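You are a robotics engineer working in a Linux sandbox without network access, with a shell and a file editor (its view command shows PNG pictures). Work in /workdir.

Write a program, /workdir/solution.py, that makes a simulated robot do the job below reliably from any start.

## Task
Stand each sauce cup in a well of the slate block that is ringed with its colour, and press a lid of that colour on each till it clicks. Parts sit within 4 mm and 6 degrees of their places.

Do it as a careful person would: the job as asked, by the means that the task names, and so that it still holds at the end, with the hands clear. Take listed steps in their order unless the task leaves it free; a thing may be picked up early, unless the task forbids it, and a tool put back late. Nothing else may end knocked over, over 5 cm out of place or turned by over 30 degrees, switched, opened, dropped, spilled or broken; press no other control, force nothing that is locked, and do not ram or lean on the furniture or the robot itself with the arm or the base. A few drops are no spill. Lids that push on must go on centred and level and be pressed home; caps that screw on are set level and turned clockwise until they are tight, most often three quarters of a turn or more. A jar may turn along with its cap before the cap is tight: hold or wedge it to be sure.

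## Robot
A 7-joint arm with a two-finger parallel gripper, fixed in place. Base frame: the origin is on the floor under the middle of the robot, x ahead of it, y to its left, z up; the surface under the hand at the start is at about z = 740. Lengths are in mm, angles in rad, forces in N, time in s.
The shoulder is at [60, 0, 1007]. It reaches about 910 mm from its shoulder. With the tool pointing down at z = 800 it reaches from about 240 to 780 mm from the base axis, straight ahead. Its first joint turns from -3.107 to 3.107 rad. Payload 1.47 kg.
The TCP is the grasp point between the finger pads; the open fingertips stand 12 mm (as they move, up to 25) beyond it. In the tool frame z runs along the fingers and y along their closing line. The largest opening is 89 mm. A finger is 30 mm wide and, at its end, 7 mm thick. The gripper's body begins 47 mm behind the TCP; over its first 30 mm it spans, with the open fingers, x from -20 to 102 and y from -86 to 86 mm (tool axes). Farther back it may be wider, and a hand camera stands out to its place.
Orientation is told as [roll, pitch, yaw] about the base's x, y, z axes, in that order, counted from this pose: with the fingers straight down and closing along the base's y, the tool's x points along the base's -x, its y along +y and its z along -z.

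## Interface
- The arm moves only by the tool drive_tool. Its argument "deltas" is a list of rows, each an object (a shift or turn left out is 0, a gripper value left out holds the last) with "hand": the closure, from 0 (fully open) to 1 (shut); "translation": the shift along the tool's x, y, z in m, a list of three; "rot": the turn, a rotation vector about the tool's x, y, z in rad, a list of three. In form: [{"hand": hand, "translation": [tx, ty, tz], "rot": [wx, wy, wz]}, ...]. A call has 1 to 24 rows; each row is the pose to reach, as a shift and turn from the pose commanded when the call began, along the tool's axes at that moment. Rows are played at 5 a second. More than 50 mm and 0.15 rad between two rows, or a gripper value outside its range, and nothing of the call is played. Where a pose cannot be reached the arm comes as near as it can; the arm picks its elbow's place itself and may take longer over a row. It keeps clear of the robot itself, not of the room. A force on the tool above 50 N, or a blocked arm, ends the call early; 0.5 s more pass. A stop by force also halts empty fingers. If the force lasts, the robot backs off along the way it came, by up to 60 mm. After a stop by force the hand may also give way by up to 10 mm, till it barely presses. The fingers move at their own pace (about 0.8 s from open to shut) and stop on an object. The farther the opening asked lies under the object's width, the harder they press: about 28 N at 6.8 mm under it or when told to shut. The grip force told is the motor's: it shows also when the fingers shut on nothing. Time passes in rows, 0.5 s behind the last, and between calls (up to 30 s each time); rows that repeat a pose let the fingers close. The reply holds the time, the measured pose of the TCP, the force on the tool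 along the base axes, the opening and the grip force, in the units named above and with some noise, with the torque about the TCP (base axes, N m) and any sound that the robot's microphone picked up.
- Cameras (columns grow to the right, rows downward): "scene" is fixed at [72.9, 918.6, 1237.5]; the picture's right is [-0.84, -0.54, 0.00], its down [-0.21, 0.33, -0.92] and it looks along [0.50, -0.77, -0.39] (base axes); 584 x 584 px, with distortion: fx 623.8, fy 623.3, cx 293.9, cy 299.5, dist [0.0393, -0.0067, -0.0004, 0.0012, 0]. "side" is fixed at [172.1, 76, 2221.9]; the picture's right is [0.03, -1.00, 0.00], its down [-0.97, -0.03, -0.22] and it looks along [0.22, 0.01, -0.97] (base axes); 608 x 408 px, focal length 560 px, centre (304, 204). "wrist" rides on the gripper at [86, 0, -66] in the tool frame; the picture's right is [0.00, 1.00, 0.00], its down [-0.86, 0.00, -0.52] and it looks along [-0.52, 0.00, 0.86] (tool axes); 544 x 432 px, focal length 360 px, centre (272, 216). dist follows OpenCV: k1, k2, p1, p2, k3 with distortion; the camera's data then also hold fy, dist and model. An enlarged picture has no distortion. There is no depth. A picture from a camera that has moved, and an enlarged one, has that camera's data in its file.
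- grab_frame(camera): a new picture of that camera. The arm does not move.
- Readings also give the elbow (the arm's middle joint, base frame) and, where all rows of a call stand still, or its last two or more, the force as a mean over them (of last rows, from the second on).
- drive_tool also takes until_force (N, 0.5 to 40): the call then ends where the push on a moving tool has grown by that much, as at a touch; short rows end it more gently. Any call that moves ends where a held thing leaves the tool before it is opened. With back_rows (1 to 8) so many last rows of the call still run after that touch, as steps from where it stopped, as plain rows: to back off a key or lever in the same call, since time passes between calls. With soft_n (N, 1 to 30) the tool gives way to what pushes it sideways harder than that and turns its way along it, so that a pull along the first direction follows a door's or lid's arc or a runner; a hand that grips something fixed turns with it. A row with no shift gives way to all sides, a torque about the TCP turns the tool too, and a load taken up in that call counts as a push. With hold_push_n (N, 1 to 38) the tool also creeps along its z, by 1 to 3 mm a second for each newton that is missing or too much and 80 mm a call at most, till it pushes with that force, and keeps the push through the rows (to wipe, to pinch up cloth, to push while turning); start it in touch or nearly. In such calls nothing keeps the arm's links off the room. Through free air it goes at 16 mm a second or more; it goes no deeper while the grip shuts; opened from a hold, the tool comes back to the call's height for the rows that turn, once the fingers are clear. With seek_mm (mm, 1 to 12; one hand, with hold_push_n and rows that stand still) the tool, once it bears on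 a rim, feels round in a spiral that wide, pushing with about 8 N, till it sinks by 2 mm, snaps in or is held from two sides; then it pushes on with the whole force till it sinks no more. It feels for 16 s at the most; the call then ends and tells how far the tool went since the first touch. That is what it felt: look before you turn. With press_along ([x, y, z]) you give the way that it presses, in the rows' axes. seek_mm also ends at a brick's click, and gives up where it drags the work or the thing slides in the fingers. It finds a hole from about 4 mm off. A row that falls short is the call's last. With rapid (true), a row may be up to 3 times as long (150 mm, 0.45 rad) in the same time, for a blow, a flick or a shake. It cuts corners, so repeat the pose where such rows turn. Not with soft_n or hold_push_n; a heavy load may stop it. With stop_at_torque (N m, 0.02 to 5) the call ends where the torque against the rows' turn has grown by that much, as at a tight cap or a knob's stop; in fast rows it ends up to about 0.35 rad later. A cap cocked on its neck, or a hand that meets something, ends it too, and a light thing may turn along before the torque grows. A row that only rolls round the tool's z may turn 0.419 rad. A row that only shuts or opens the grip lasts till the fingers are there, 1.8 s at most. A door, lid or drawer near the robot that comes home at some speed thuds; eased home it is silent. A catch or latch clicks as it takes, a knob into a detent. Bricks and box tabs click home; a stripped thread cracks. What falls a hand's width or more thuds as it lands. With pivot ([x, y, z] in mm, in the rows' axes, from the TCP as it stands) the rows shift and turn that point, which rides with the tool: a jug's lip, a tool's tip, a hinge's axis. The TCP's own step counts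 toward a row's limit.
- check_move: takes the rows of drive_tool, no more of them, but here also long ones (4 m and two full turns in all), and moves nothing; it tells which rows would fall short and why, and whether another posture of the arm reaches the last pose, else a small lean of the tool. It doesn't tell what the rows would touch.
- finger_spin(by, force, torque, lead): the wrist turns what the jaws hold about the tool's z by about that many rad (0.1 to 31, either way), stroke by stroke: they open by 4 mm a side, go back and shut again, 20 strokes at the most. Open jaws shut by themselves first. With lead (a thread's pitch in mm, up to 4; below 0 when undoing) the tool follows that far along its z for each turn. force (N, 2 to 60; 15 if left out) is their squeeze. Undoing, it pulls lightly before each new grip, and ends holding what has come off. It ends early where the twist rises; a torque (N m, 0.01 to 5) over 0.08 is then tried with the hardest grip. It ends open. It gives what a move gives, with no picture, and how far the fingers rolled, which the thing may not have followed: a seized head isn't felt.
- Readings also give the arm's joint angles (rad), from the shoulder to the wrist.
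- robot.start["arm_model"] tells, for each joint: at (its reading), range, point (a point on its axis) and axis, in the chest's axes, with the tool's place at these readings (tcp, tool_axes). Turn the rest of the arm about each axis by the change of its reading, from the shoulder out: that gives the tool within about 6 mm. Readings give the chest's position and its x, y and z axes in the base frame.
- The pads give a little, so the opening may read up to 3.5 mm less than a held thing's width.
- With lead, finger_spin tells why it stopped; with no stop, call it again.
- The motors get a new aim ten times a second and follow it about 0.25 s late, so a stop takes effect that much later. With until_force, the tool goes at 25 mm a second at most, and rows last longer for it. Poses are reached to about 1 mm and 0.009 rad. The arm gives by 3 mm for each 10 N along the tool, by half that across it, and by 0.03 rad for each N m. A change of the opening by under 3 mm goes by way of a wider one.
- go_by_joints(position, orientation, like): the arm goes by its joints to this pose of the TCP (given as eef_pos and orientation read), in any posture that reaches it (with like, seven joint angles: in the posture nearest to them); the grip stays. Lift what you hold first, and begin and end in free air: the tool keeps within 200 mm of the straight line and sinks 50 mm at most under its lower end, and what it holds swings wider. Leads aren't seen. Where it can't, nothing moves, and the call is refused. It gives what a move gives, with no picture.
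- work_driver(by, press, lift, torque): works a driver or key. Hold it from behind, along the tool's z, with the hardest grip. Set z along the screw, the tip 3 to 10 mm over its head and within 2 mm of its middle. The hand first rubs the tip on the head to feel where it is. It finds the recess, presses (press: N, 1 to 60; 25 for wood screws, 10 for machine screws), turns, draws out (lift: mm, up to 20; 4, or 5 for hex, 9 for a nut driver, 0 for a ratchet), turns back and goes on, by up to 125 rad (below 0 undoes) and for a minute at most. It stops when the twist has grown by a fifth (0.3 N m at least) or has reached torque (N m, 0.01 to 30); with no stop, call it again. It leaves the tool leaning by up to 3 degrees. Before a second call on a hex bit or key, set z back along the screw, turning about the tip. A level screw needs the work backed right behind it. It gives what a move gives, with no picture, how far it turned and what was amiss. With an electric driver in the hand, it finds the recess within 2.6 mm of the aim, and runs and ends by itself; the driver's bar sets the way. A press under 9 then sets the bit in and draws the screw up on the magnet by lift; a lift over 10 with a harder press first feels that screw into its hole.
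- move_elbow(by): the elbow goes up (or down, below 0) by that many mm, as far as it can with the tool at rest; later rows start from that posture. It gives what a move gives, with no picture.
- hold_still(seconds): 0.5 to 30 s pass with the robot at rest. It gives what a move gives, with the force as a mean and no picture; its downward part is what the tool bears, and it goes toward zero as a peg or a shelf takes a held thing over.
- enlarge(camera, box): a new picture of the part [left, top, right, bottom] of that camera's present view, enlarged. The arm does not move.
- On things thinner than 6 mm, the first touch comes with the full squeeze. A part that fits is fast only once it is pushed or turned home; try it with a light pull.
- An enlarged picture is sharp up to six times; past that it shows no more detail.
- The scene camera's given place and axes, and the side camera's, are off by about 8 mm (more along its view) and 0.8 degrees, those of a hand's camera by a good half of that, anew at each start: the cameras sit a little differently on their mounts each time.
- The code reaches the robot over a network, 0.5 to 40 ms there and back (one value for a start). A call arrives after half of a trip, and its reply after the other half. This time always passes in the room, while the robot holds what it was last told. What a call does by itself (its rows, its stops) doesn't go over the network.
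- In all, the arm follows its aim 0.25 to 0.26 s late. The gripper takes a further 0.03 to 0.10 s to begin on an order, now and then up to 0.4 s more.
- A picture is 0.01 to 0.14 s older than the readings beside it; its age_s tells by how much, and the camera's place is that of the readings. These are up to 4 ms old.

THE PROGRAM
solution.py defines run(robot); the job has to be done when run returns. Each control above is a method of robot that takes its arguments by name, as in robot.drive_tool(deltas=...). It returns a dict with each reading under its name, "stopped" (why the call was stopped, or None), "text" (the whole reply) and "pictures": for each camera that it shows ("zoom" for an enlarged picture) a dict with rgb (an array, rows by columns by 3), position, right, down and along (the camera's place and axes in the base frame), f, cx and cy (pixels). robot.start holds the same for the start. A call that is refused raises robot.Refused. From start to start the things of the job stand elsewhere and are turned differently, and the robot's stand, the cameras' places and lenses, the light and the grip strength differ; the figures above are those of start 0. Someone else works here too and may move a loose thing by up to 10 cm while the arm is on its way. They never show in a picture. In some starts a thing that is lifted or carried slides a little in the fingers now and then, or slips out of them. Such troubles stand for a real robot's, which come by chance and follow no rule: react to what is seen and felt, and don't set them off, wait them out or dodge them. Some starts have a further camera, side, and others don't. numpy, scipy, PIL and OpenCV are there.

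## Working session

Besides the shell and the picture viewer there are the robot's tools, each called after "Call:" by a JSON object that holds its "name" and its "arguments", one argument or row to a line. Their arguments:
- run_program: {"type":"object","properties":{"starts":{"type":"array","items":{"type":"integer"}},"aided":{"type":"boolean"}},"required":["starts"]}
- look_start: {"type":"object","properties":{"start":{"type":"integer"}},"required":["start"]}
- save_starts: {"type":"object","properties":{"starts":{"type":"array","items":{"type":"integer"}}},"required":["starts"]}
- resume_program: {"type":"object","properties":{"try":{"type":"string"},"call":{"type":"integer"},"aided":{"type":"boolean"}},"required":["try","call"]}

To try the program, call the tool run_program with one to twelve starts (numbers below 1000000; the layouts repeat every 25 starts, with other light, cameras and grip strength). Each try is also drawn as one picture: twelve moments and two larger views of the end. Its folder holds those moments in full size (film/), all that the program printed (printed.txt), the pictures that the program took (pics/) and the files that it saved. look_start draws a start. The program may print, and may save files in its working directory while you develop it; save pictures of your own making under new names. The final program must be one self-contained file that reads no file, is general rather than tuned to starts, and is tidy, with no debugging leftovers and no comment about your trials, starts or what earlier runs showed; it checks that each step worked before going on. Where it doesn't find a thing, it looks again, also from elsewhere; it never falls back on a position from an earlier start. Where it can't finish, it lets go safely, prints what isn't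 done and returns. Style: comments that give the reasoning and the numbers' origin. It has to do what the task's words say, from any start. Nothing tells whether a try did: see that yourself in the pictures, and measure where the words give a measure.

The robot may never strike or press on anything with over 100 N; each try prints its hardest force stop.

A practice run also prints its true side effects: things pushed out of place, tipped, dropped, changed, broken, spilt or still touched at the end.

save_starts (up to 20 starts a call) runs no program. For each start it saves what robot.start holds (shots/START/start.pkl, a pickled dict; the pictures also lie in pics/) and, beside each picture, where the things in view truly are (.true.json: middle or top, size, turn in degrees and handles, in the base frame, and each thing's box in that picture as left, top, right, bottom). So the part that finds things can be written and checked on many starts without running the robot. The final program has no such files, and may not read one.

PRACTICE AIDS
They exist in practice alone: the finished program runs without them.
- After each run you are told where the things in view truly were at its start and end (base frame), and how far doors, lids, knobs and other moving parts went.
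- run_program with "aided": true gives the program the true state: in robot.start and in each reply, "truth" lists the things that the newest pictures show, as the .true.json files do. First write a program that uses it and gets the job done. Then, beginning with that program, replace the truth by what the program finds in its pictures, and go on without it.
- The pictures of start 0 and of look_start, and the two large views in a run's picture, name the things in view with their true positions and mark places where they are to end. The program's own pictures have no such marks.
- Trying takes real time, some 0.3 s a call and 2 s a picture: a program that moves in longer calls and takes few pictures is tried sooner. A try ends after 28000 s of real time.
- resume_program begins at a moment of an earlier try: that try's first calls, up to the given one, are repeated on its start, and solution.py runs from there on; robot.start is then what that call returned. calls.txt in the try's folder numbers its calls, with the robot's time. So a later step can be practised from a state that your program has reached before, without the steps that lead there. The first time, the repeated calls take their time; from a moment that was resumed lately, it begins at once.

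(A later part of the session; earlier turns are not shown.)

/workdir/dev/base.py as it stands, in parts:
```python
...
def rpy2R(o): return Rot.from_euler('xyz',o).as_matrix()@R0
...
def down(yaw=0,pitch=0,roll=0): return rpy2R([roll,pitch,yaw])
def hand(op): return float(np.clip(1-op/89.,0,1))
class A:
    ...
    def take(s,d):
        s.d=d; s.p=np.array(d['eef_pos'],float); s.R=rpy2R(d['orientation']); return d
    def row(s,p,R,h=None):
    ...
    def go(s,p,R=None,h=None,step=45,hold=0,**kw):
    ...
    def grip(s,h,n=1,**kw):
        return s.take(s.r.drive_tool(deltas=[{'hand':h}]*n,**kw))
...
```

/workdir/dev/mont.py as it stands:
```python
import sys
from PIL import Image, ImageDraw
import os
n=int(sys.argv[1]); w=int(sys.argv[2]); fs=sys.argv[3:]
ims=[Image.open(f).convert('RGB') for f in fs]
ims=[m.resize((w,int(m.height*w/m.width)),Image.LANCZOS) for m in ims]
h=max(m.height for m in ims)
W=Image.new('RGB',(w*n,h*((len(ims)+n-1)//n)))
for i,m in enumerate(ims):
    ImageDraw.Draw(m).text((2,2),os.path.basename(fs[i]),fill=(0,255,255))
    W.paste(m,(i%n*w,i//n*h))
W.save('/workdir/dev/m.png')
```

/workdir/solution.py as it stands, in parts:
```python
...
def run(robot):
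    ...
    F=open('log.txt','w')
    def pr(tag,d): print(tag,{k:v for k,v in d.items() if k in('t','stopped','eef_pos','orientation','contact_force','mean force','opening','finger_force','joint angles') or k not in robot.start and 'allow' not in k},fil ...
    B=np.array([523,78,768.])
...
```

```bash
cd /workdir; sed -e "s/'stopped': None, //; s/'orientation'/o/; s/'contact_force'/F/; s/'mean force'/mF/; s/'finger_force'/ff/; s/'eef_pos'/p/; s/'opening'/op/" runs/004_start0/log.txt | awk 'NR<=8{print;next}{gsub(/.joint angles.: \[[^]]*\]/,"");print}' | tr -d "',"; ls runs/004_start0 runs/004_start0/pics | grep -v json | tr '\n' ' '; python3 dev/mont.py 5 400 $(ls runs/004_start0/pics/*.png | tail -n +12 | head -20)
```

```text
(cal array([438.4  78.  984.5])) {t: 1.1 p: [440.0 78.1 984.9] o: [0.002 0.002 0.0] F: [0.0 -0.1 -1.1] op: 88.6 ff: 0.1 joint angles: [1.234 -0.483 -0.894 2.265 -0.394 1.222 -2.601]}
(cal array([516.3  84.9 970.7])) {t: 3.1 p: [514.8 85.4 970.9] o: [-0.002 0.295 -0.805] F: [0.1 0.4 -0.8] op: 88.6 ff: 0.0 joint angles: [1.164 0.304 -1.22 1.852 0.485 1.438 -2.536]}
(cal array([523.  126.4 924.6])) {t: 4.9 p: [523.3 126.1 924.3] o: [0.0 0.002 -1.568] F: [0.1 -0.2 -0.3] op: 88.6 ff: 0.0 joint angles: [1.588 0.471 -1.47 2.049 0.532 1.103 -1.702]}
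(cal array([ 523.6   78.5 1049.8])) {t: 6.8 p: [522.4 78.0 1050.0] o: [-0.002 0.398 -2.396] F: [-0.4 0.1 0.5] op: 88.6 ff: 0.1 joint angles: [1.96 0.585 -2.149 2.138 0.873 1.222 -1.227]}
(cal array([592.   80.9 958.8])) {t: 8.6 p: [592.9 80.6 957.7] o: [0.0 -0.003 -3.101] F: [0.2 -0.9 -1.2] op: 88.6 ff: 0.0 joint angles: [1.227 0.747 -1.438 1.719 0.757 1.375 -0.387]}
(cal array([532.4  69.1 921.6])) {t: 10.3 p: [532.7 69.2 921.6] o: [-0.007 0.2 2.379] F: [0.2 0.3 -0.1] op: 88.6 ff: 0.1 joint angles: [1.637 0.983 -1.719 2.147 0.948 1.176 0.281]}
(cal array([524.   -6.6 984.5])) {t: 12.0 p: [522.9 -7.2 985.5] o: [-0.003 0.004 1.586] F: [-0.9 -0.5 -0.1] op: 88.6 ff: 0.0 joint angles: [1.36 0.923 -1.834 1.958 0.88 1.531 0.88]}
(cal array([492.2  76.7 968.6])) {t: 15.0 p: [493.1 77.6 968.4] o: [-0.003 0.498 -3.1] F: [0.1 0.7 -0.1] op: 88.6 ff: 0.1 joint angles: [2.114 0.93 -2.035 2.517 1.145 0.871 -0.641]}
at {t: 24.7 p: [418.9 377.9 788.0] o: [-0.003 0.0 -1.003] F: [-0.3 0.1 -0.5] op: 70.1 ff: 0.1 }
grip {t: 26.4 p: [418.1 378.2 788.2] o: [-0.005 0.0 -1.002] F: [0.4 0.2 -0.9] mF: [0.02 0.25 0.1] op: 48.6 ff: 10.5 }
grip {t: 27.3 p: [418.1 378.2 788.2] o: [-0.005 0.0 -1.002] F: [0.4 0.3 0.9] mF: [0.01 0.19 0.37] op: 48.6 ff: 26.4 }
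lift {t: 28.2 p: [418.3 376.7 838.9] o: [0.005 0.002 -0.997] F: [-0.2 0.7 0.2] op: 48.6 ff: 26.1 }
[438.21163046  49.52312533 768.        ]
over {t: 31.1 p: [438.5 49.1 825.5] o: [-0.002 -0.004 -1.002] F: [0.4 0.2 -0.2] op: 48.6 ff: 26.7 }
down {stopped: "stopped in row 5: the force on the tool changed by as much as was asked; the commanded pose now lies on the rows line as far along as the tool got" t: 32.6 p: [439.1 49.8 815.9] o: [-0.002 -0.004 -1.002] F: [-1.3 0.2 1.2] op: 48.6 ff: 26.1  stopped in row 5: "the force on the tool changed by as much as was asked; the commanded pose now lies on the rows line as far along as the tool got"}
open {t: 33.6 p: [439.2 49.8 815.9] o: [-0.002 -0.004 -1.002] F: [0.3 0.0 0.5] mF: [0.09 -0.4 0.23] op: 61.6 ff: 0.0 }
at {t: 37.9 p: [384.9 -158.8 763.3] o: [0.002 0.0 -1.002] F: [0.5 -0.5 0.6] op: 74.3 ff: 0.1 }
grip {t: 39.5 p: [384.9 -158.7 763.4] o: [0.002 0.0 -1.002] F: [0.4 -0.6 0.0] mF: [-0.02 0.03 0.21] op: 56.0 ff: 27.7 }
over {t: 42.7 p: [438.0 49.3 824.5] o: [0.002 -0.005 -0.995] F: [-0.4 -0.7 2.7] op: 56.0 ff: 28.1 }
down {stopped: "stopped in row 3: the force on the tool changed by as much as was asked; the commanded pose now lies on the rows line as far along as the tool got" t: 43.8 p: [438.3 49.5 824.5] o: [0.002 -0.01 -0.993] F: [0.6 0.4 2.3] op: 56.0 ff: 27.9  stopped in row 3: "the force on the tool changed by as much as was asked; the commanded pose now lies on the rows line as far along as the tool got"}
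push {t: 44.9 p: [437.5 49.0 824.5] o: [0.004 -0.004 -0.993] F: [0.2 -1.2 3.1] mF: [0.51 -0.33 3.13] op: 56.0 ff: 27.9 }
push {t: 46.1 p: [437.9 48.3 824.2] o: [0.004 -0.004 -0.993] F: [0.0 -1.1 5.4] mF: [0.3 -0.33 5.03] op: 56.0 ff: 27.9 }
push {t: 47.2 p: [438.6 48.1 823.8] o: [0.005 -0.005 -0.995] F: [1.2 -1.0 6.7] mF: [0.91 -0.38 6.31] op: 56.0 ff: 27.7 }
push {t: 48.3 p: [438.5 48.1 823.7] o: [0.005 -0.005 -0.995] F: [1.1 -0.2 7.0] mF: [0.91 -0.64 6.03] op: 56.0 ff: 27.8 }
push {t: 49.4 p: [439.0 48.9 822.3] o: [0.005 -0.005 -0.993] F: [1.5 -0.7 7.2] mF: [1.3 -0.7 7.11] op: 56.0 ff: 27.3 }
push {t: 50.5 p: [439.2 49.5 821.9] o: [0.007 -0.005 -0.993] F: [1.7 0.0 7.4] mF: [2.01 -0.57 8.08] op: 56.0 ff: 28.5 }
push {t: 51.6 p: [439.4 49.1 821.5] o: [0.009 -0.005 -0.993] F: [2.2 -0.7 8.5] mF: [2.13 0.11 8.35] op: 56.0 ff: 28.0 }
push {t: 52.8 p: [440.3 49.4 820.7] o: [0.01 -0.005 -0.995] F: [1.9 0.2 9.5] mF: [2.59 -0.32 8.99] op: 56.0 ff: 28.2 }
open {t: 54.8 p: [437.0 49.0 824.0] o: [0.002 -0.002 -0.993] F: [0.7 0.1 1.1] mF: [-0.33 -0.23 0.06] op: 68.1 ff: 0.0 }
down {stopped: "stopped in row 7: the force on the tool changed by as much as was asked; the commanded pose now lies on the rows line as far along as the tool got" t: 59.9 p: [438.3 50.3 815.8] o: [-0.002 -0.002 -1.0] F: [-0.2 0.2 0.3] op: 0.2 ff: 22.2  stopped in row 7: "the force on the tool changed by as much as was asked; the commanded pose now lies on the rows line as far along as the tool got"}
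push {t: 61.0 p: [438.6 50.3 815.7] o: [-0.002 -0.002 -1.0] F: [-0.7 -0.8 3.1] mF: [-0.93 -0.16 3.12] op: 0.2 ff: 21.8 }
push {t: 62.1 p: [438.9 50.7 815.6] o: [-0.002 -0.002 -1.002] F: [-0.6 -0.8 6.8] mF: [-1.89 -0.99 6.1] op: 0.2 ff: 21.8 }
push {t: 63.3 p: [439.1 50.6 815.5] o: [0.0 -0.002 -1.002] F: [-1.9 -1.2 9.6] mF: [-1.66 -0.58 8.66] op: 0.2 ff: 22.0 }
push {t: 64.4 p: [439.6 50.6 815.3] o: [0.0 -0.002 -1.002] F: [-2.8 -0.5 11.8] mF: [-3.46 -0.08 12.08] op: 0.2 ff: 21.9 }
push {t: 65.5 p: [440.1 50.6 815.2] o: [0.0 -0.002 -1.002] F: [-3.6 -0.5 16.6] mF: [-4.38 -0.06 15.66] op: 0.2 ff: 21.8 }
push {t: 66.6 p: [440.0 50.5 815.1] o: [0.0 0.0 -1.002] F: [-6.0 -0.3 19.4] mF: [-5.81 -0.61 19.61] op: 0.2 ff: 22.3 }
push {t: 67.7 p: [440.2 50.5 815.0] o: [0.0 0.002 -1.005] F: [-8.5 1.0 23.3] mF: [-8.45 0.28 23.86] op: 0.2 ff: 22.3 }
push {t: 68.8 p: [440.1 50.4 814.9] o: [0.0 0.002 -1.003] F: [-7.9 1.1 26.8] mF: [-8.39 0.83 26.49] op: 0.2 ff: 21.6 }
push {t: 70.0 p: [440.3 50.4 814.8] o: [0.0 0.004 -1.005] F: [-11.2 1.0 30.4] mF: [-10.4 1.44 30.68] op: 0.2 ff: 21.8 }
push {t: 71.1 p: [440.4 50.4 814.7] o: [-0.002 0.004 -1.005] F: [-12.3 1.2 34.6] mF: [-12.47 0.78 34.51] op: 0.2 ff: 22.4 }
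push {t: 72.2 p: [440.7 50.8 814.7] o: [-0.003 0.004 -1.009] F: [-15.4 -1.5 39.6] mF: [-15.37 -1.72 39.6] op: 0.2 ff: 22.3 }
(table 0) {stopped: "stopped in row 9: the force on the tool changed by as much as was asked; the commanded pose now lies on the rows line as far along as the tool got" t: 80.5 p: [384.7 -158.3 764.4] o: [0.0 0.002 -0.998] F: [-0.8 -0.1 1.1] op: 0.2 ff: 22.2  stopped in row 9: "the force on the tool changed by as much as was asked; the commanded pose now lies on the rows line as far along as the tool got"}
h {t: 81.6 p: [384.8 -158.3 764.4] o: [0.0 0.002 -0.998] F: [-0.3 0.2 0.5] mF: [-0.15 -0.16 0.45] op: 0.2 ff: 22.2 }
(table 30) {stopped: "stopped in row 7: the force on the tool changed by as much as was asked; the commanded pose now lies on the rows line as far along as the tool got" t: 85.3 p: [383.7 -157.2 764.9] o: [0.0 0.002 -0.998] F: [-0.2 0.4 1.0] op: 30.1 ff: 0.0  stopped in row 7: "the force on the tool changed by as much as was asked; the commanded pose now lies on the rows line as far along as the tool got"}
h {t: 86.3 p: [383.7 -157.2 764.9] o: [0.0 0.002 -0.998] F: [0.4 0.3 0.4] mF: [0.24 0.08 0.51] op: 30.1 ff: 0.3 }
(table 56) {stopped: "stopped in row 9: the force on the tool changed by as much as was asked; the commanded pose now lies on the rows line as far along as the tool got" t: 90.6 p: [384.3 -159.0 761.8] o: [0.0 0.002 -1.007] F: [-0.4 -0.3 1.6] op: 56.1 ff: 0.2  stopped in row 9: "the force on the tool changed by as much as was asked; the commanded pose now lies on the rows line as far along as the tool got"}
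h {t: 91.6 p: [384.3 -159.0 761.8] o: [0.0 0.002 -1.007] F: [-0.7 -0.9 1.7] mF: [-0.23 -0.22 0.54] op: 56.1 ff: 0.1 }
(table 70) {stopped: "stopped in row 11: the force on the tool changed by as much as was asked; the commanded pose now lies on the rows line as far along as the tool got" t: 96.0 p: [383.8 -158.1 758.7] o: [0.0 0.002 -0.998] F: [-0.5 -0.2 -0.1] op: 70.3 ff: 0.0  stopped in row 11: "the force on the tool changed by as much as was asked; the commanded pose now lies on the rows line as far along as the tool got"}
h {t: 97.0 p: [383.8 -158.1 758.7] o: [0.0 0.002 -0.998] F: [0.2 0.0 0.7] mF: [0.22 -0.03 -0.08] op: 70.3 ff: 0.0 }
(table 89) {stopped: "stopped in row 15: the force on the tool changed by as much as was asked; the commanded pose now lies on the rows line as far along as the tool got" t: 102.1 p: [384.4 -157.1 752.4] o: [0.0 0.0 -0.998] F: [0.3 -0.6 0.7] op: 88.8 ff: 0.0  stopped in row 15: "the force on the tool changed by as much as was asked; the commanded pose now lies on the rows line as far along as the tool got"}
h {t: 103.1 p: [384.3 -157.1 752.4] o: [0.0 0.002 -0.998] F: [-0.9 -0.1 0.1] mF: [0.08 0.04 0.19] op: 88.8 ff: 0.2 }
runs/004_start0: calls.txt film film.png log.pkl log.txt pics printed.txt solution.py  runs/004_start0/pics: 000_scene.png 000_side.png 000_wrist.png 002_wrist.png 004_wrist.png 006_wrist.png 009_wrist.png 011_wrist.png 013_wrist.png 016_wrist.png 018_wrist.png 020_zoom.png 023_zoom.png 025_zoom.png 027_zoom.png 028_zoom.png 031_zoom.png 035_zoom.png 036_wrist.png 038_wrist.png 041_wrist.png 042_zoom.png 045_zoom.png 046_wrist.png 049_zoom.png 050_zoom.png 052_zoom.png 057_zoom.png 058_wrist.png 060_wrist.png 063_zoom.png 066_zoom.png 067_wrist.png 077_zoom.png 078_wrist.png 083_zoom.png 084_zoom.png 089_zoom.png 104_zoom.png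 105_zoom.png 
```

View /workdir/dev/m.png

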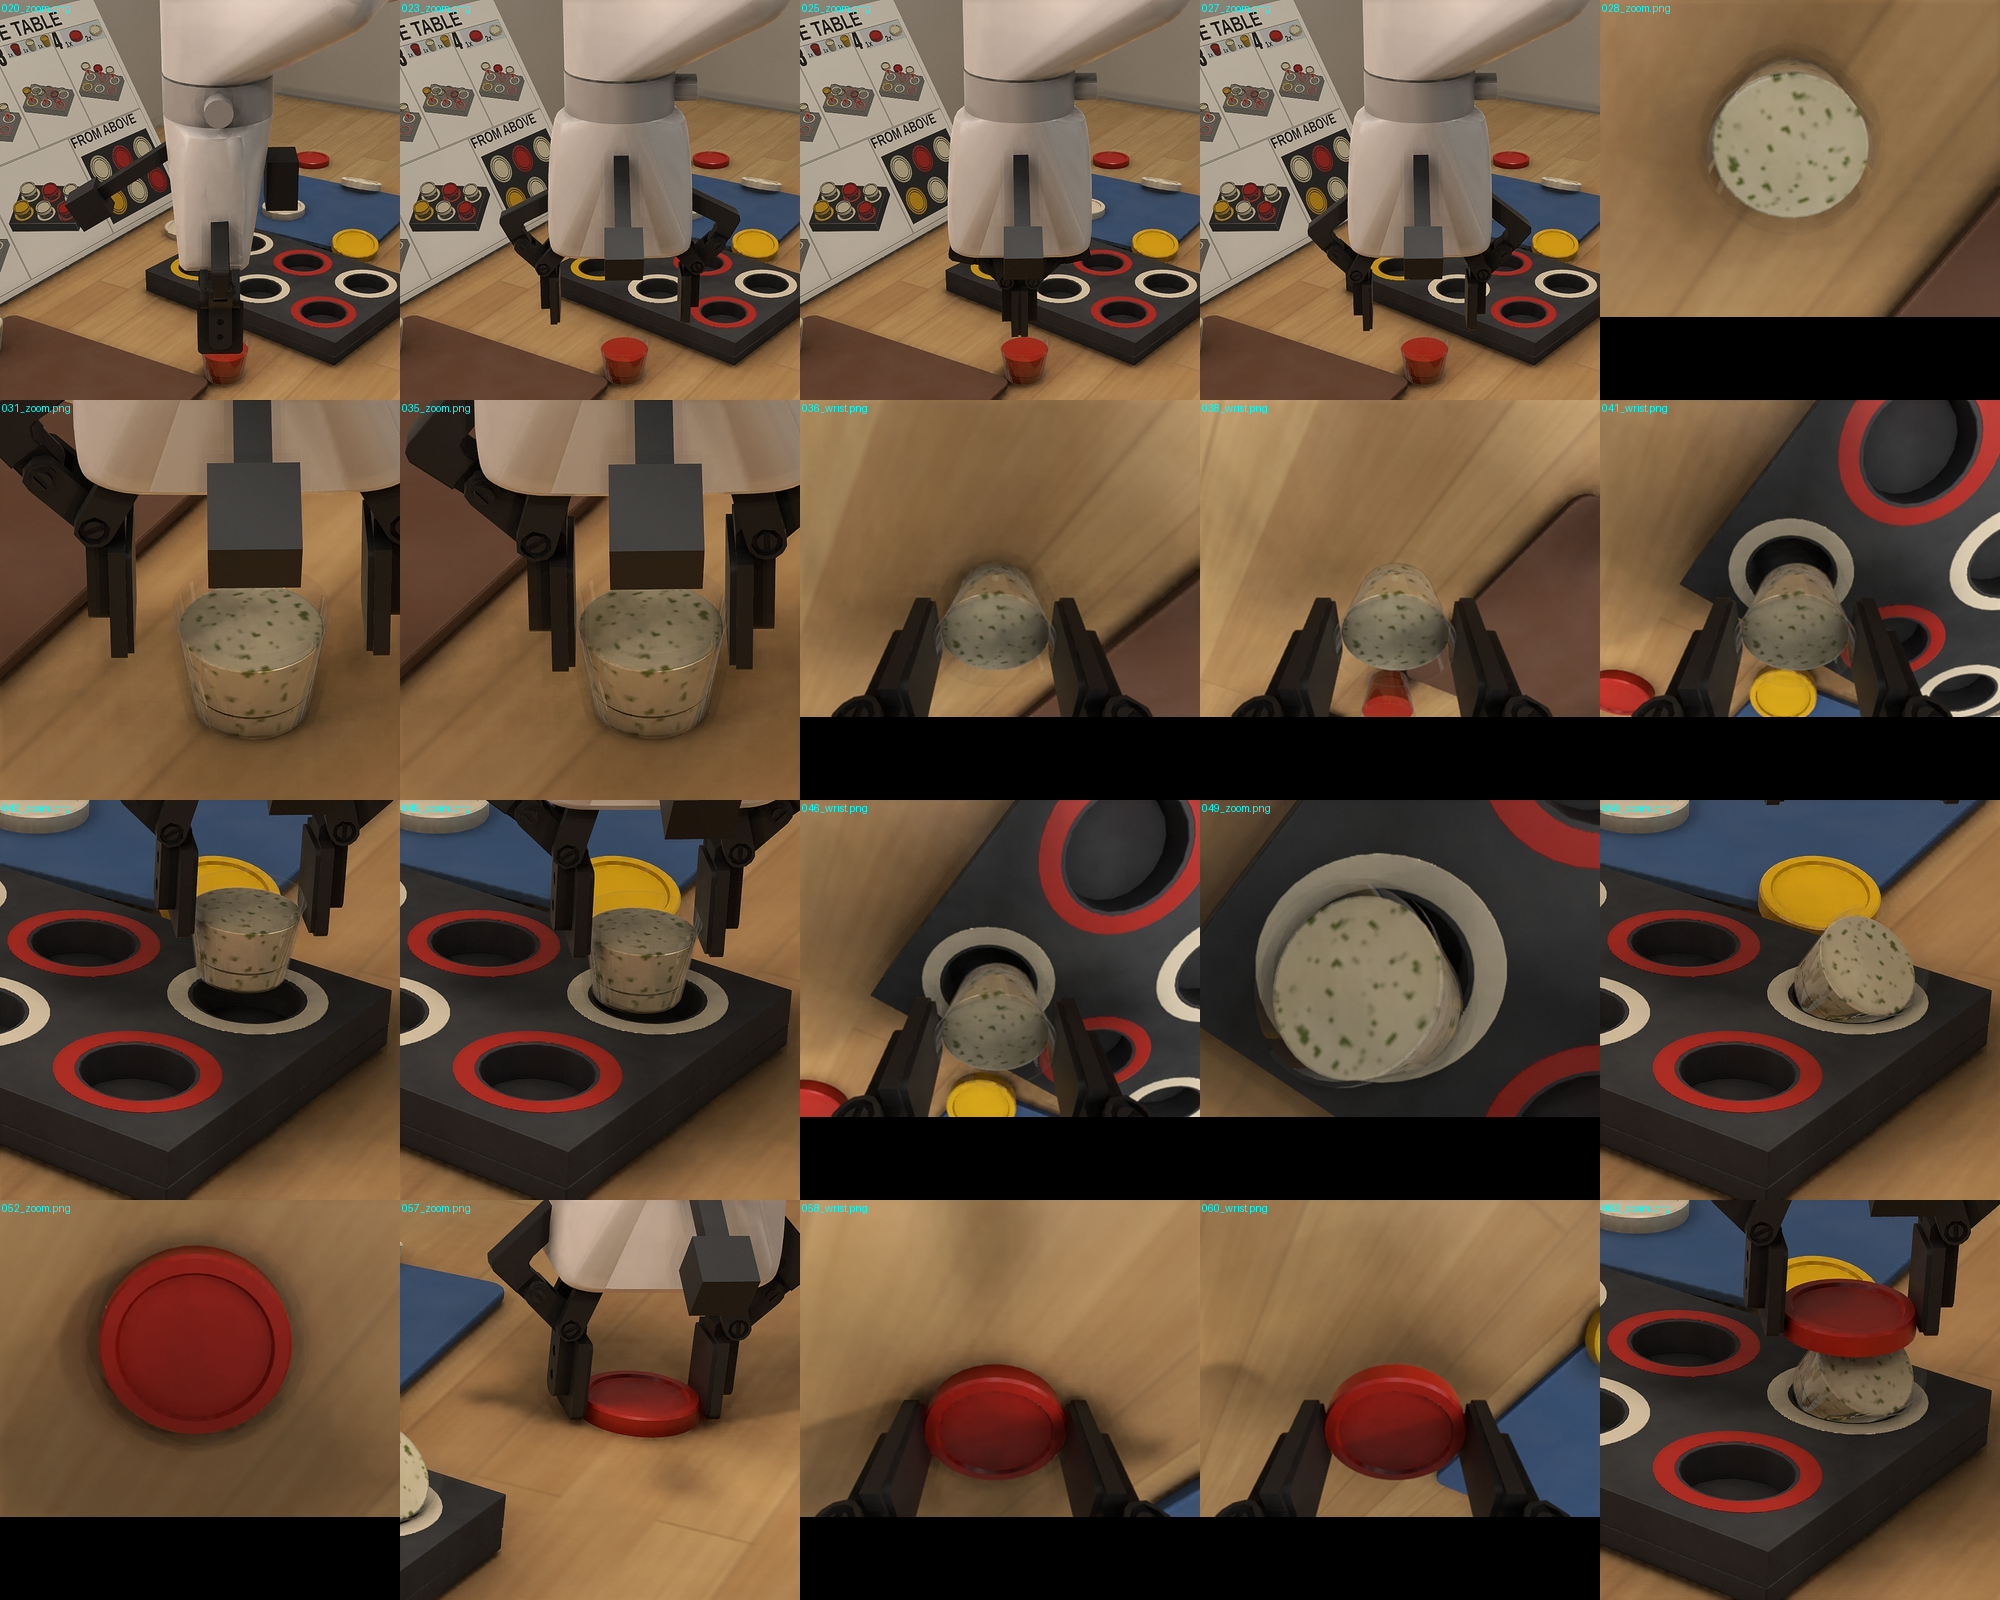

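```bash
cd /workdir; python3 dev/mont.py 4 400 runs/004_start0/pics/{077,083,084,089,104,105}_zoom.png runs/004_start0/pics/078_wrist.png; python3 - <<'E'
import pickle
L=pickle.load(open('runs/004_start0/log.pkl','rb'))
for tag,p,d,t in L[12:]:
    print(tag,d['eef_pos'],[(x['name'][:3],x['centre'],x['tilt'],x['foot_top_z']) for x in t if abs(x['centre'][0]-d['eef_pos'][0])<30 and abs(x['centre'][1]-d['eef_pos'][1])<30])
E
```

```text
cup [420.0, 375.6, 900.7] [('tar', [419.0, 376.0, 758.0], 0, [740.0, 776.0])]
pre [418.9, 377.9, 788.0] [('tar', [419.0, 376.0, 758.0], 0, [740.0, 776.0])]
g [418.1, 378.2, 788.2] [('tar', [420.0, 376.0, 758.0], 0, [740.0, 776.0])]
held [418.1, 378.2, 788.2] [('tar', [420.0, 376.0, 758.0], 0, [740.0, 776.0])]
held [418.3, 376.7, 838.9] [('tar', [420.0, 374.0, 809.0], 1, [790.0, 827.0])]
held [438.5, 49.1, 825.5] [('tar', [440.0, 46.0, 795.0], 0, [777.0, 813.0])]
over [438.5, 49.1, 825.5] [('tar', [440.0, 46.0, 795.0], 0, [777.0, 813.0])]
in [439.1, 49.8, 815.9] [('tar', [441.0, 47.0, 786.0], 1, [768.0, 804.0])]
held [439.1, 49.8, 815.9] [('tar', [441.0, 47.0, 786.0], 1, [768.0, 804.0])]
cupin [438.1, 49.3, 880.7] [('tar', [435.0, 47.0, 778.0], 44, [743.0, 812.0])]
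in [438.1, 49.3, 880.7] [('tar', [435.0, 47.0, 778.0], 44, [743.0, 812.0])]
lid [382.6, -158.1, 881.9] [('red', [384.0, -158.0, 745.0], 0, [740.0, 749.0])]
g [384.9, -158.7, 763.4] [('red', [384.0, -157.0, 745.0], 0, [740.0, 750.0])]
held [384.9, -158.7, 763.4] [('red', [384.0, -157.0, 745.0], 0, [740.0, 750.0])]
held [382.7, -158.6, 838.6] [('red', [382.0, -157.0, 820.0], 0, [815.0, 825.0])]
over [438.0, 49.3, 824.5] [('tar', [435.0, 47.0, 777.0], 43, [743.0, 812.0]), ('red', [437.0, 50.0, 806.0], 0, [801.0, 811.0])]
on [438.3, 49.5, 824.5] [('tar', [435.0, 47.0, 777.0], 42, [743.0, 812.0]), ('red', [438.0, 51.0, 806.0], 1, [801.0, 811.0])]
held [438.3, 49.5, 824.5] [('tar', [435.0, 47.0, 777.0], 42, [743.0, 812.0]), ('red', [438.0, 51.0, 806.0], 1, [801.0, 811.0])]
on [440.3, 49.4, 820.7] [('tar', [436.0, 47.0, 777.0], 34, [744.0, 810.0]), ('red', [439.0, 51.0, 802.0], 10, [791.0, 813.0])]
held [440.3, 49.4, 820.7] [('tar', [436.0, 47.0, 777.0], 34, [744.0, 810.0]), ('red', [439.0, 51.0, 802.0], 10, [791.0, 813.0])]
lidon [438.4, 49.1, 879.4] [('tar', [436.0, 46.0, 777.0], 32, [745.0, 809.0]), ('red', [427.0, 49.0, 790.0], 32, [770.0, 811.0])]
in [438.4, 49.1, 879.4] [('tar', [436.0, 46.0, 777.0], 32, [745.0, 809.0]), ('red', [427.0, 49.0, 790.0], 32, [770.0, 811.0])]
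on [438.3, 50.3, 815.8] [('tar', [437.0, 48.0, 770.0], 0, [752.0, 788.0]), ('red', [438.0, 48.0, 787.0], 0, [782.0, 791.0])]
lidon [434.9, 48.2, 869.4] [('tar', [438.0, 48.0, 770.0], 0, [752.0, 788.0]), ('red', [438.0, 48.0, 787.0], 0, [782.0, 791.0])]
in [434.9, 48.2, 869.4] [('tar', [438.0, 48.0, 770.0], 0, [752.0, 788.0]), ('red', [438.0, 48.0, 787.0], 0, [782.0, 791.0])]
```

View /workdir/dev/m.png

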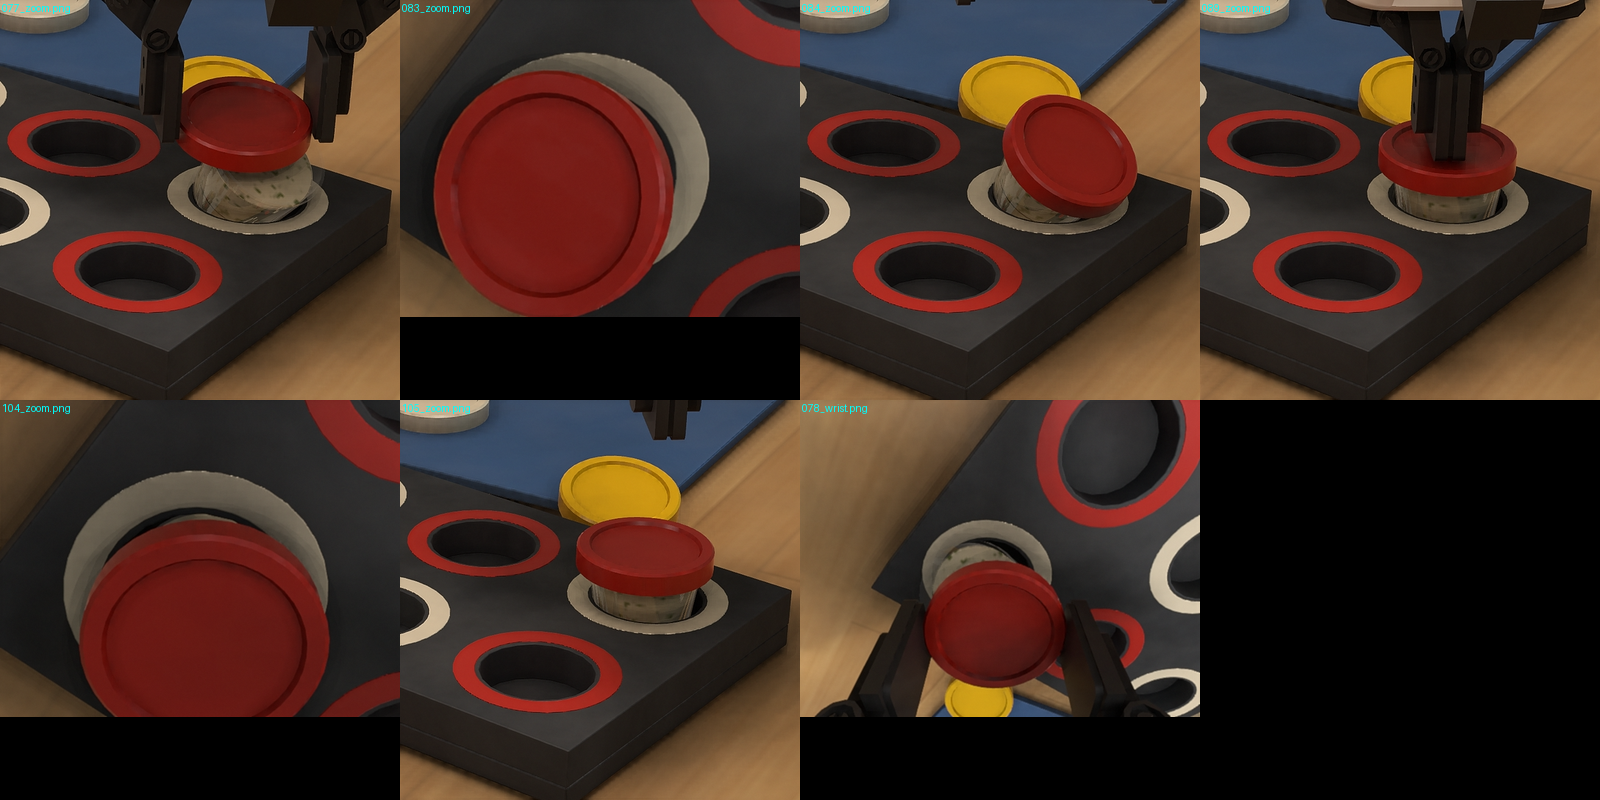

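```bash
cd /workdir; cat > dev/ba.py <<'E'
import pickle,numpy as np,cv2,sys
from scipy.optimize import least_squares
from scipy.ndimage import map_coordinates
sys.path.insert(0,'dev'); from base import *
L=[l for l in pickle.load(open('runs/004_start0/log.pkl','rb')) if l[0]=='cal']
for tag,p,d,t in L:
    R=rpy2R(d['orientation']); C=np.c_[p['right'],p['down'],p['along']]
    print((R.T@(p['position']-d['eef_pos'])).round(2),(R.T@C).round(4)[:,[0,2]].T.ravel())
th=np.linspace(0,2*np.pi,48,endpoint=False)
def proj(x,p,P):
    C=np.c_[p['right'],p['down'],p['along']]; pos=p['position']+C@x[:3]; C=C@Rot.from_rotvec(x[3:6]/1000).as_matrix()
    v=(P-pos)@C; return v[...,:2]/v[...,2:]*p['f']*(1+x[6]/1000)+[p['cx']-.5,p['cy']-.5]
def pts(x,dr=0):
    cx,cy,z,yaw,px,py,ro,ri=x[7:15]; ex=np.array([np.cos(yaw),np.sin(yaw),0]); ey=np.array([-np.sin(yaw),np.cos(yaw),0])
    return np.concatenate([np.array([cx,cy,z])+i*px*ex+j*py*ey+(r)*np.c_[np.cos(th),np.sin(th),0*th] for i in(-1,0,1) for j in(-.5,.5) for r in (ro+dr,ri-dr)])
x=np.array([0,0,0,0,0,0,0,523,78,768,np.radians(172),80,80,33,24.])
for rng in (7,4,2,2):
    obs=[]
    for tag,p,d,t in L:
        g=cv2.GaussianBlur(p['rgb'][...,0].astype(float),(0,0),.6)
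        ds=np.linspace(-rng,rng,81); U=np.array([proj(x,p,pts(x,d)) for d in ds])
        v=map_coordinates(g,[U[...,1],U[...,0]],order=3,cval=np.nan); gr=-np.gradient(v,axis=0); ok=np.isfinite(gr).all(0); gr=np.nan_to_num(gr)
        k=gr.argmax(0); u=U[k,np.arange(U.shape[1])]; ok&=(gr.max(0)/(ds[1]-ds[0])>12)&(k>2)&(k<78); obs.append((u,ok))
    def res(x): return np.concatenate([(proj(x,l[1],pts(x))-u)[ok].ravel() for l,(u,ok) in zip(L,obs)])
    def res(x):
        o=[]
        for l,(u,ok) in zip(L,obs):
            q=proj(x,l[1],pts(x)); T=q.reshape(12,48,2); T=(np.roll(T,1,1)-np.roll(T,-1,1)).reshape(-1,2); T/=np.linalg.norm(T,axis=1)[:,None]
            o.append(((q-u)[:,0]*T[:,1]-(q-u)[:,1]*T[:,0])[ok])
        return np.concatenate(o)
    r=least_squares(res,x,loss='cauchy',f_scale=rng/6); x=r.x; print(x.round(2),np.median(abs(r.fun)),len(r.fun))
print(np.degrees(x[10]))
L0,obs0=L,obs
for i in range(8):
    L,obs=[L0[i]],[obs0[i]]
    r=least_squares(lambda y:res(np.r_[x[:7],x[7:11]+y,x[11:]]),np.zeros(4),loss='cauchy',f_scale=.3); print(r.x.round(3),np.median(abs(r.fun)).round(3))
E
python3 dev/ba.py
```

```text
[ 8.653e+01  3.000e-02 -6.693e+01] [ 8.000e-04  1.000e+00  1.200e-03 -5.177e-01 -6.000e-04  8.556e-01]
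[ 86.81   0.17 -66.74] [-3.000e-04  9.999e-01 -6.000e-04 -5.164e-01  4.000e-04  8.564e-01]
[ 8.663e+01  4.000e-02 -6.693e+01] [-1.000e-04  1.000e+00  6.000e-04 -5.175e-01 -5.000e-04  8.557e-01]
[ 86.88   0.25 -66.74] [-1.400e-03  1.000e+00  1.000e-04 -5.172e-01 -8.000e-04  8.558e-01]
[ 8.637e+01  1.000e-02 -6.706e+01] [-1.400e-03  1.000e+00 -1.000e-04 -5.173e-01 -7.000e-04  8.558e-01]
[ 8.63e+01 -5.00e-02 -6.73e+01] [-3.000e-04  9.999e-01 -2.000e-04 -5.166e-01  0.000e+00  8.561e-01]
[ 86.48  -0.09 -66.85] [-0.000e+00  1.000e+00  4.000e-04 -5.172e-01 -3.000e-04  8.558e-01]
[ 87.07  -0.14 -66.48] [-8.000e-04  1.000e+00  2.000e-04 -5.186e-01 -5.000e-04  8.550e-01]
[ 1.7300e+00  5.2000e-01  8.8200e+00 -4.4000e-01  2.6300e+00 -8.0400e+00
  1.6700e+00  5.2275e+02  7.7930e+01  7.6919e+02  3.0100e+00  8.1930e+01
  8.2000e+01  3.2950e+01  2.3790e+01] 0.2552645248146467 4212
[ 1.6100e+00  5.1000e-01  9.6700e+00 -4.4000e-01  3.0000e+00 -3.1000e-01
  1.5000e-01  5.2274e+02  7.7940e+01  7.6925e+02  3.0100e+00  8.1860e+01
  8.1900e+01  3.3110e+01  2.4070e+01] 0.16071805728148483 4604
[ 1.6300e+00  5.5000e-01  9.6300e+00 -3.5000e-01  2.9400e+00 -5.7000e-01
  1.0700e+00  5.2274e+02  7.7940e+01  7.6926e+02  3.0100e+00  8.1800e+01
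  8.1840e+01  3.3090e+01  2.4050e+01] 0.15925915810449823 4602
[ 1.6300e+00  5.4000e-01  9.6100e+00 -3.6000e-01  2.9600e+00 -5.7000e-01
  1.0400e+00  5.2274e+02  7.7940e+01  7.6926e+02  3.0100e+00  8.1810e+01
  8.1850e+01  3.3090e+01  2.4050e+01] 0.15791907175602107 4601
172.29523437803192
[ 0.01  -0.014  0.127  0.   ] 0.129
[ 0.124  0.077 -0.251  0.   ] 0.087
[-0.081  0.056  0.084 -0.   ] 0.12
[ 0.003 -0.14  -0.068 -0.   ] 0.111
[ 0.092 -0.134  0.279 -0.   ] 0.115
[-0.126 -0.002 -0.009  0.   ] 0.132
[ 0.125 -0.2    0.029 -0.   ] 0.087
[ 0.055  0.243 -0.084 -0.   ] 0.073
```

```bash
cd /workdir; cat dev/base.py - > solution.py <<'E'
def run(robot):
    a=A(robot)
    F=open('log.txt','w')
    tk=a.take
    def take(d):
        ex=[l for l in d['text'].split('\n') if l.split(':')[0] not in robot.start and not l.startswith(('joints allow','mean force','stopped in'))]
        if ex: print('   EXTRA',ex,[k for k in d if 'sound' in k],file=F)
        return tk(d)
    a.take=take
    def pr(tag,d): print(tag,d['eef_pos'],d['orientation'],d.get('mean force',d['contact_force']),d['opening'],d['finger_force'],(d['stopped'] or '')[:40],file=F,flush=True)
    def near(p,r=25):
        t=robot.grab_frame(camera='wrist')['truth']
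        o=[x for x in t if np.hypot(x['centre'][0]-p[0],x['centre'][1]-p[1])<r and 'cup' in x['name'] and 'board' not in x['name']]
        print('     truth',[(x['name'],x['centre'],x['tilt'],x['foot_top_z']) for x in o],file=F); return o
    B=np.array([606,15,768.]);t=np.radians(-91); ex=np.array([np.cos(t),np.sin(t),0]); ey=np.array([-np.sin(t),np.cos(t),0])
    R=down(np.sign(robot.start['joint angles'][6])*2.3)
    def to(p,z):
        for dz in (25,10,3,0): d=a.go([p[0],p[1],z+dz],R)
        pr(('to',np.round(p[:2],1).tolist(),z),d)
    Ws=[B+82*i*ex+41*j*ey for i,j in[(-1,-1),(0,-1),(1,-1),(0,1)]]
    cups=[]
    for c,W in zip([(367,322),(459,100),(419,-22),(524,427)],Ws):
        a.go([*c,860],R,hand(68)); to(c,789); a.grip(1); a.go([*c,855],R); a.go([W[0],W[1],855],R); to(W,820)
        pr('down',a.go([W[0],W[1],795],R,step=3,until_force=4)); a.grip(hand(60)); a.go([W[0],W[1],860],R)
        cups.append(near(W)[0]['centre'])
    for k,(c,W) in enumerate(zip([(549,-280,748),(435,-108,740),(589,-409,740),(382,-271,740)],cups)):
        a.go([*c[:2],860],R,hand(72)); to(c,c[2]+23); a.grip(1); a.go([*c[:2],840],R)
        off=[0,0,2,3.5][k]
        W=np.array(W); a.go([W[0],W[1],840],R); to(W+[off,0,0],814); near(W)
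        if k==0:
            for i in range(22):
                d=a.take(robot.drive_tool(deltas=[{'translation':[0,0,.0008]}]*3)); pr('push',d)
                if d['mean force'][2]>30: break
        else:
            pr('down',a.go([W[0]+off,W[1],798],R,step=1.5,until_force=3))
        near(W); a.grip(hand(66)); a.go([W[0],W[1],860],R); near(W)
        a.grip(1); to(W,825)
        pr('down',a.go([W[0],W[1],805],R,step=1.5,until_force=2))
        for i in range(12):
            d=a.take(robot.drive_tool(deltas=[{'translation':[0,0,.0012]}]*3)); pr('push',d)
            if d['mean force'][2]>30: break
        a.go([W[0],W[1],860],R); near(W)
E
```

```text
(no output)
```

Call:
{"name": "run_program", "arguments": {
  "starts": [19],
  "aided": true
}}

```text
start 19: the program crashed; ended at 34 s after 32 calls; force stops 0; side effects: none; picture: runs/005_start19/film.png
truly, at the start (base frame, mm): slate sauce block middle [606.0, 15.0, 754.0], turned -91.0 degrees; tartar sauce cup middle [524.0, 427.0, 758.0], turned -173.0 degrees; hot sauce cup middle [367.0, 322.0, 758.0], turned 34.0 degrees; tartar sauce cup middle [419.0, -22.0, 758.0], turned -158.0 degrees; mustard sauce cup middle [459.0, 100.0, 758.0], turned 63.0 degrees; tartar sauce cup middle [727.0, 352.0, 766.0], turned -158.0 degrees; hot sauce cup middle [652.0, 214.0, 766.0], turned 78.0 degrees; cream cup lid middle [549.0, -280.0, 753.0], turned -124.0 degrees; red cup lid middle [435.0, -108.0, 745.0], turned -11.0 degrees; cream cup lid middle [827.0, -262.0, 745.0], turned -21.0 degrees; yellow cup lid middle [382.0, -271.0, 745.0], turned -79.0 degrees; cream cup lid middle [677.0, -196.0, 753.0], turned 88.0 degrees; red cup lid middle [589.0, -409.0, 745.0], turned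 -106.0 degrees; blue lid board middle [610.0, -260.0, 744.0], turned -90.0 degrees
truly, at the end (base frame, mm): slate sauce block middle [606.0, 15.0, 754.0], turned -91.0 degrees; tartar sauce cup middle [524.0, 427.0, 758.0], turned -173.0 degrees; hot sauce cup middle [565.0, 97.0, 770.0], turned 34.0 degrees; tartar sauce cup middle [419.0, -22.0, 758.0], turned -158.0 degrees; mustard sauce cup middle [481.0, 10.0, 758.0], turned 62.0 degrees; tartar sauce cup middle [727.0, 352.0, 766.0], turned -158.0 degrees; hot sauce cup middle [652.0, 214.0, 766.0], turned 78.0 degrees; cream cup lid middle [549.0, -280.0, 753.0], turned -124.0 degrees; red cup lid middle [435.0, -108.0, 745.0], turned -11.0 degrees; cream cup lid middle [827.0, -262.0, 745.0], turned -21.0 degrees; yellow cup lid middle [382.0, -271.0, 745.0], turned -79.0 degrees; cream cup lid middle [677.0, -196.0, 753.0], turned 88.0 degrees; red cup lid middle [589.0, -409.0, 745.0], turned -106.0 degrees; brown cup board middle [610.0, 270.0, 744.0], turned -90.0 degrees; sauce cup leaflet middle [858.0, 46.0, 873.0], turned -91.0 degrees; blue lid board middle [610.0, -260.0, 744.0], turned -90.0 degrees
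Traceback (most recent call last):
  File "solution.py", line 54, in run
    cups.append(near(W)[0]['centre'])
                ~~~~~~~^^^
IndexError: list index out of range
```

```bash
cd /workdir; cat runs/*_start19/log.txt | tr -d "',"
```

```text
(to [367 322] 789) [367.0 321.2 789.6] [0.0 0.002 2.304] [0.5 0.1 0.1] 68.0 0.0 
(to [566.4 97.7] 820) [566.7 97.4 819.9] [-0.007 0.002 2.298] [0.7 -0.6 0.0] 48.0 27.8 
down [566.1 96.5 802.0] [0.0 0.0 2.299] [0.8 0.6 0.1] 48.0 27.8 stopped in row 8: the force on the tool 
     truth [(hot sauce cup [565.0 97.0 770.0] 0 [752.0 788.0])]
(to [459 100] 789) [458.8 100.0 789.2] [0.003 0.002 2.297] [-0.8 0.1 0.4] 68.0 0.0 
(to [565.0 15.7] 820) [565.4 16.0 819.4] [-0.003 -0.002 2.304] [0.4 0.1 0.2] 0.0 19.8 
down [565.6 16.1 796.0] [0.0 0.007 2.295] [0.2 0.1 -0.6] 0.0 20.1 
     truth []
```

```bash
cd /workdir; python3 - <<'E'
s=open('solution.py').read()
s=s.replace("a.go([*c,860],R,hand(68)); to(c,789)","a.go([*c,860],R,hand(68)); c=find(c,'sauce cup'); a.go([*c,860],R); c=find(c,'sauce cup'); to(c,789)")
s=s.replace("    Ws=","""    def find(c,n):
        t=[x for x in robot.grab_frame(camera='scene')['truth'] if x['name'].endswith(n) and (c!=(459,100) or 'must' in x['name'])]
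        x=min(t,key=lambda x:np.hypot(x['centre'][0]-c[0],x['centre'][1]-c[1])); print('find',c,x['centre'],file=F); return x['centre'][:2]
    Ws=""")
open('solution.py','w').write(s)
E
```

```text
(no output)
```

Call:
{"name": "run_program", "arguments": {
  "starts": [19],
  "aided": true
}}

```text
start 19: the program crashed; ended at 53 s after 57 calls; force stops 0; side effects: none; picture: runs/006_start19/film.png
truly, at the start (base frame, mm): slate sauce block middle [606.0, 15.0, 754.0], turned -91.0 degrees; tartar sauce cup middle [524.0, 427.0, 758.0], turned -173.0 degrees; hot sauce cup middle [367.0, 322.0, 758.0], turned 34.0 degrees; tartar sauce cup middle [419.0, -22.0, 758.0], turned -158.0 degrees; mustard sauce cup middle [459.0, 100.0, 758.0], turned 63.0 degrees; tartar sauce cup middle [727.0, 352.0, 766.0], turned -158.0 degrees; hot sauce cup middle [652.0, 214.0, 766.0], turned 78.0 degrees; cream cup lid middle [549.0, -280.0, 753.0], turned -124.0 degrees; red cup lid middle [435.0, -108.0, 745.0], turned -11.0 degrees; cream cup lid middle [827.0, -262.0, 745.0], turned -21.0 degrees; yellow cup lid middle [382.0, -271.0, 745.0], turned -79.0 degrees; cream cup lid middle [677.0, -196.0, 753.0], turned 88.0 degrees; red cup lid middle [589.0, -409.0, 745.0], turned -106.0 degrees; blue lid board middle [610.0, -260.0, 744.0], turned -90.0 degrees
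truly, at the end (base frame, mm): slate sauce block middle [606.0, 15.0, 754.0], turned -91.0 degrees; tartar sauce cup middle [524.0, 427.0, 758.0], turned -173.0 degrees; hot sauce cup middle [567.0, 97.0, 770.0], turned 31.0 degrees; tartar sauce cup middle [352.0, 12.0, 758.0], turned -155.0 degrees; mustard sauce cup middle [566.0, 17.0, 770.0], turned 63.0 degrees; tartar sauce cup middle [727.0, 352.0, 766.0], turned -158.0 degrees; hot sauce cup middle [652.0, 214.0, 766.0], turned 78.0 degrees; cream cup lid middle [549.0, -280.0, 753.0], turned -124.0 degrees; red cup lid middle [435.0, -108.0, 745.0], turned -11.0 degrees; cream cup lid middle [827.0, -262.0, 745.0], turned -21.0 degrees; yellow cup lid middle [382.0, -271.0, 745.0], turned -79.0 degrees; cream cup lid middle [677.0, -196.0, 753.0], turned 88.0 degrees; red cup lid middle [589.0, -409.0, 745.0], turned -106.0 degrees; blue lid board middle [610.0, -260.0, 744.0], turned -90.0 degrees; sauce cup leaflet middle [858.0, 46.0, 873.0], turned -91.0 degrees; brown cup board middle [610.0, 270.0, 744.0], turned -90.0 degrees
Traceback (most recent call last):
  File "solution.py", line 57, in run
    cups.append(near(W)[0]['centre'])
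                ~~~~~~~^^^
IndexError: list index out of range
```

```bash
cd /workdir; cat runs/006_start19/log.txt | tr -d "'," | sed -E 's/\[[-0-9. ]* 2\.[0-9]*\] \[/[/; s/stopped in row.*/STOP/'
```

```text
find (367 322) [367.0 322.0 758.0]
find [367.0 322.0] [367.0 322.0 758.0]
(to [367.0 322.0] 789) [366.7 322.6 788.7] [0.6 0.4 -0.7] 68.0 0.0 
(to [566.4 97.7] 820) [566.4 97.5 820.1] [-0.4 -0.1 0.4] 47.7 27.7 
down [566.4 96.7 801.0] [0.5 0.1 0.2] 47.7 27.4 STOP
     truth [(hot sauce cup [567.0 97.0 770.0] 0 [752.0 788.0])]
find (459 100) [459.0 100.0 758.0]
find [459.0 100.0] [459.0 100.0 758.0]
(to [459.0 100.0] 789) [459.1 99.8 789.2] [0.2 0.3 0.1] 67.7 0.1 
(to [565.0 15.7] 820) [565.7 15.2 819.6] [0.4 0.1 -1.3] 48.4 27.4 
down [565.8 17.4 802.1] [0.1 -0.2 0.0] 48.4 28.1 STOP
     truth [(mustard sauce cup [566.0 17.0 770.0] 0 [752.0 788.0])]
find (419 -22) [419.0 -22.0 758.0]
find [419.0 -22.0] [419.0 -22.0 758.0]
(to [419.0 -22.0] 789) [419.5 -21.7 789.1] [0.1 1.1 -0.3] 67.1 0.0 
(to [563.6 -66.3] 820) [564.1 -65.7 821.2] [1.1 0.4 -0.5] 0.0 21.1 
down [563.4 -66.6 793.7] [0.2 0.6 0.5] 0.0 21.6 
     truth []
```

```bash
cd /workdir; python3 - <<'E'
s=open('solution.py').read()
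s=s.replace("a.go([*c,860],R,hand(68)); c=find(c,'sauce cup'); a.go([*c,860],R); c=find(c,'sauce cup'); to(c,789); a.grip(1);","c=pick(c,'sauce cup',31);")
s=s.replace("a.go([*c[:2],860],R,hand(72)); to(c,c[2]+23); a.grip(1);","c=pick(c,'lid',18.3);")
s=s.replace("return x['centre'][:2]","return x['centre']")
s=s.replace("    Ws=","""    def pick(c,n,dz):
        for i in range(3):
            a.go([*c[:2],860],R,hand(72)); c=find(c,n); a.go([*c[:2],860],R); to(c,c[2]+dz)
            if a.grip(1)['opening']>30: return c
    Ws=""")
open('solution.py','w').write(s)
E
```

```text
(no output)
```

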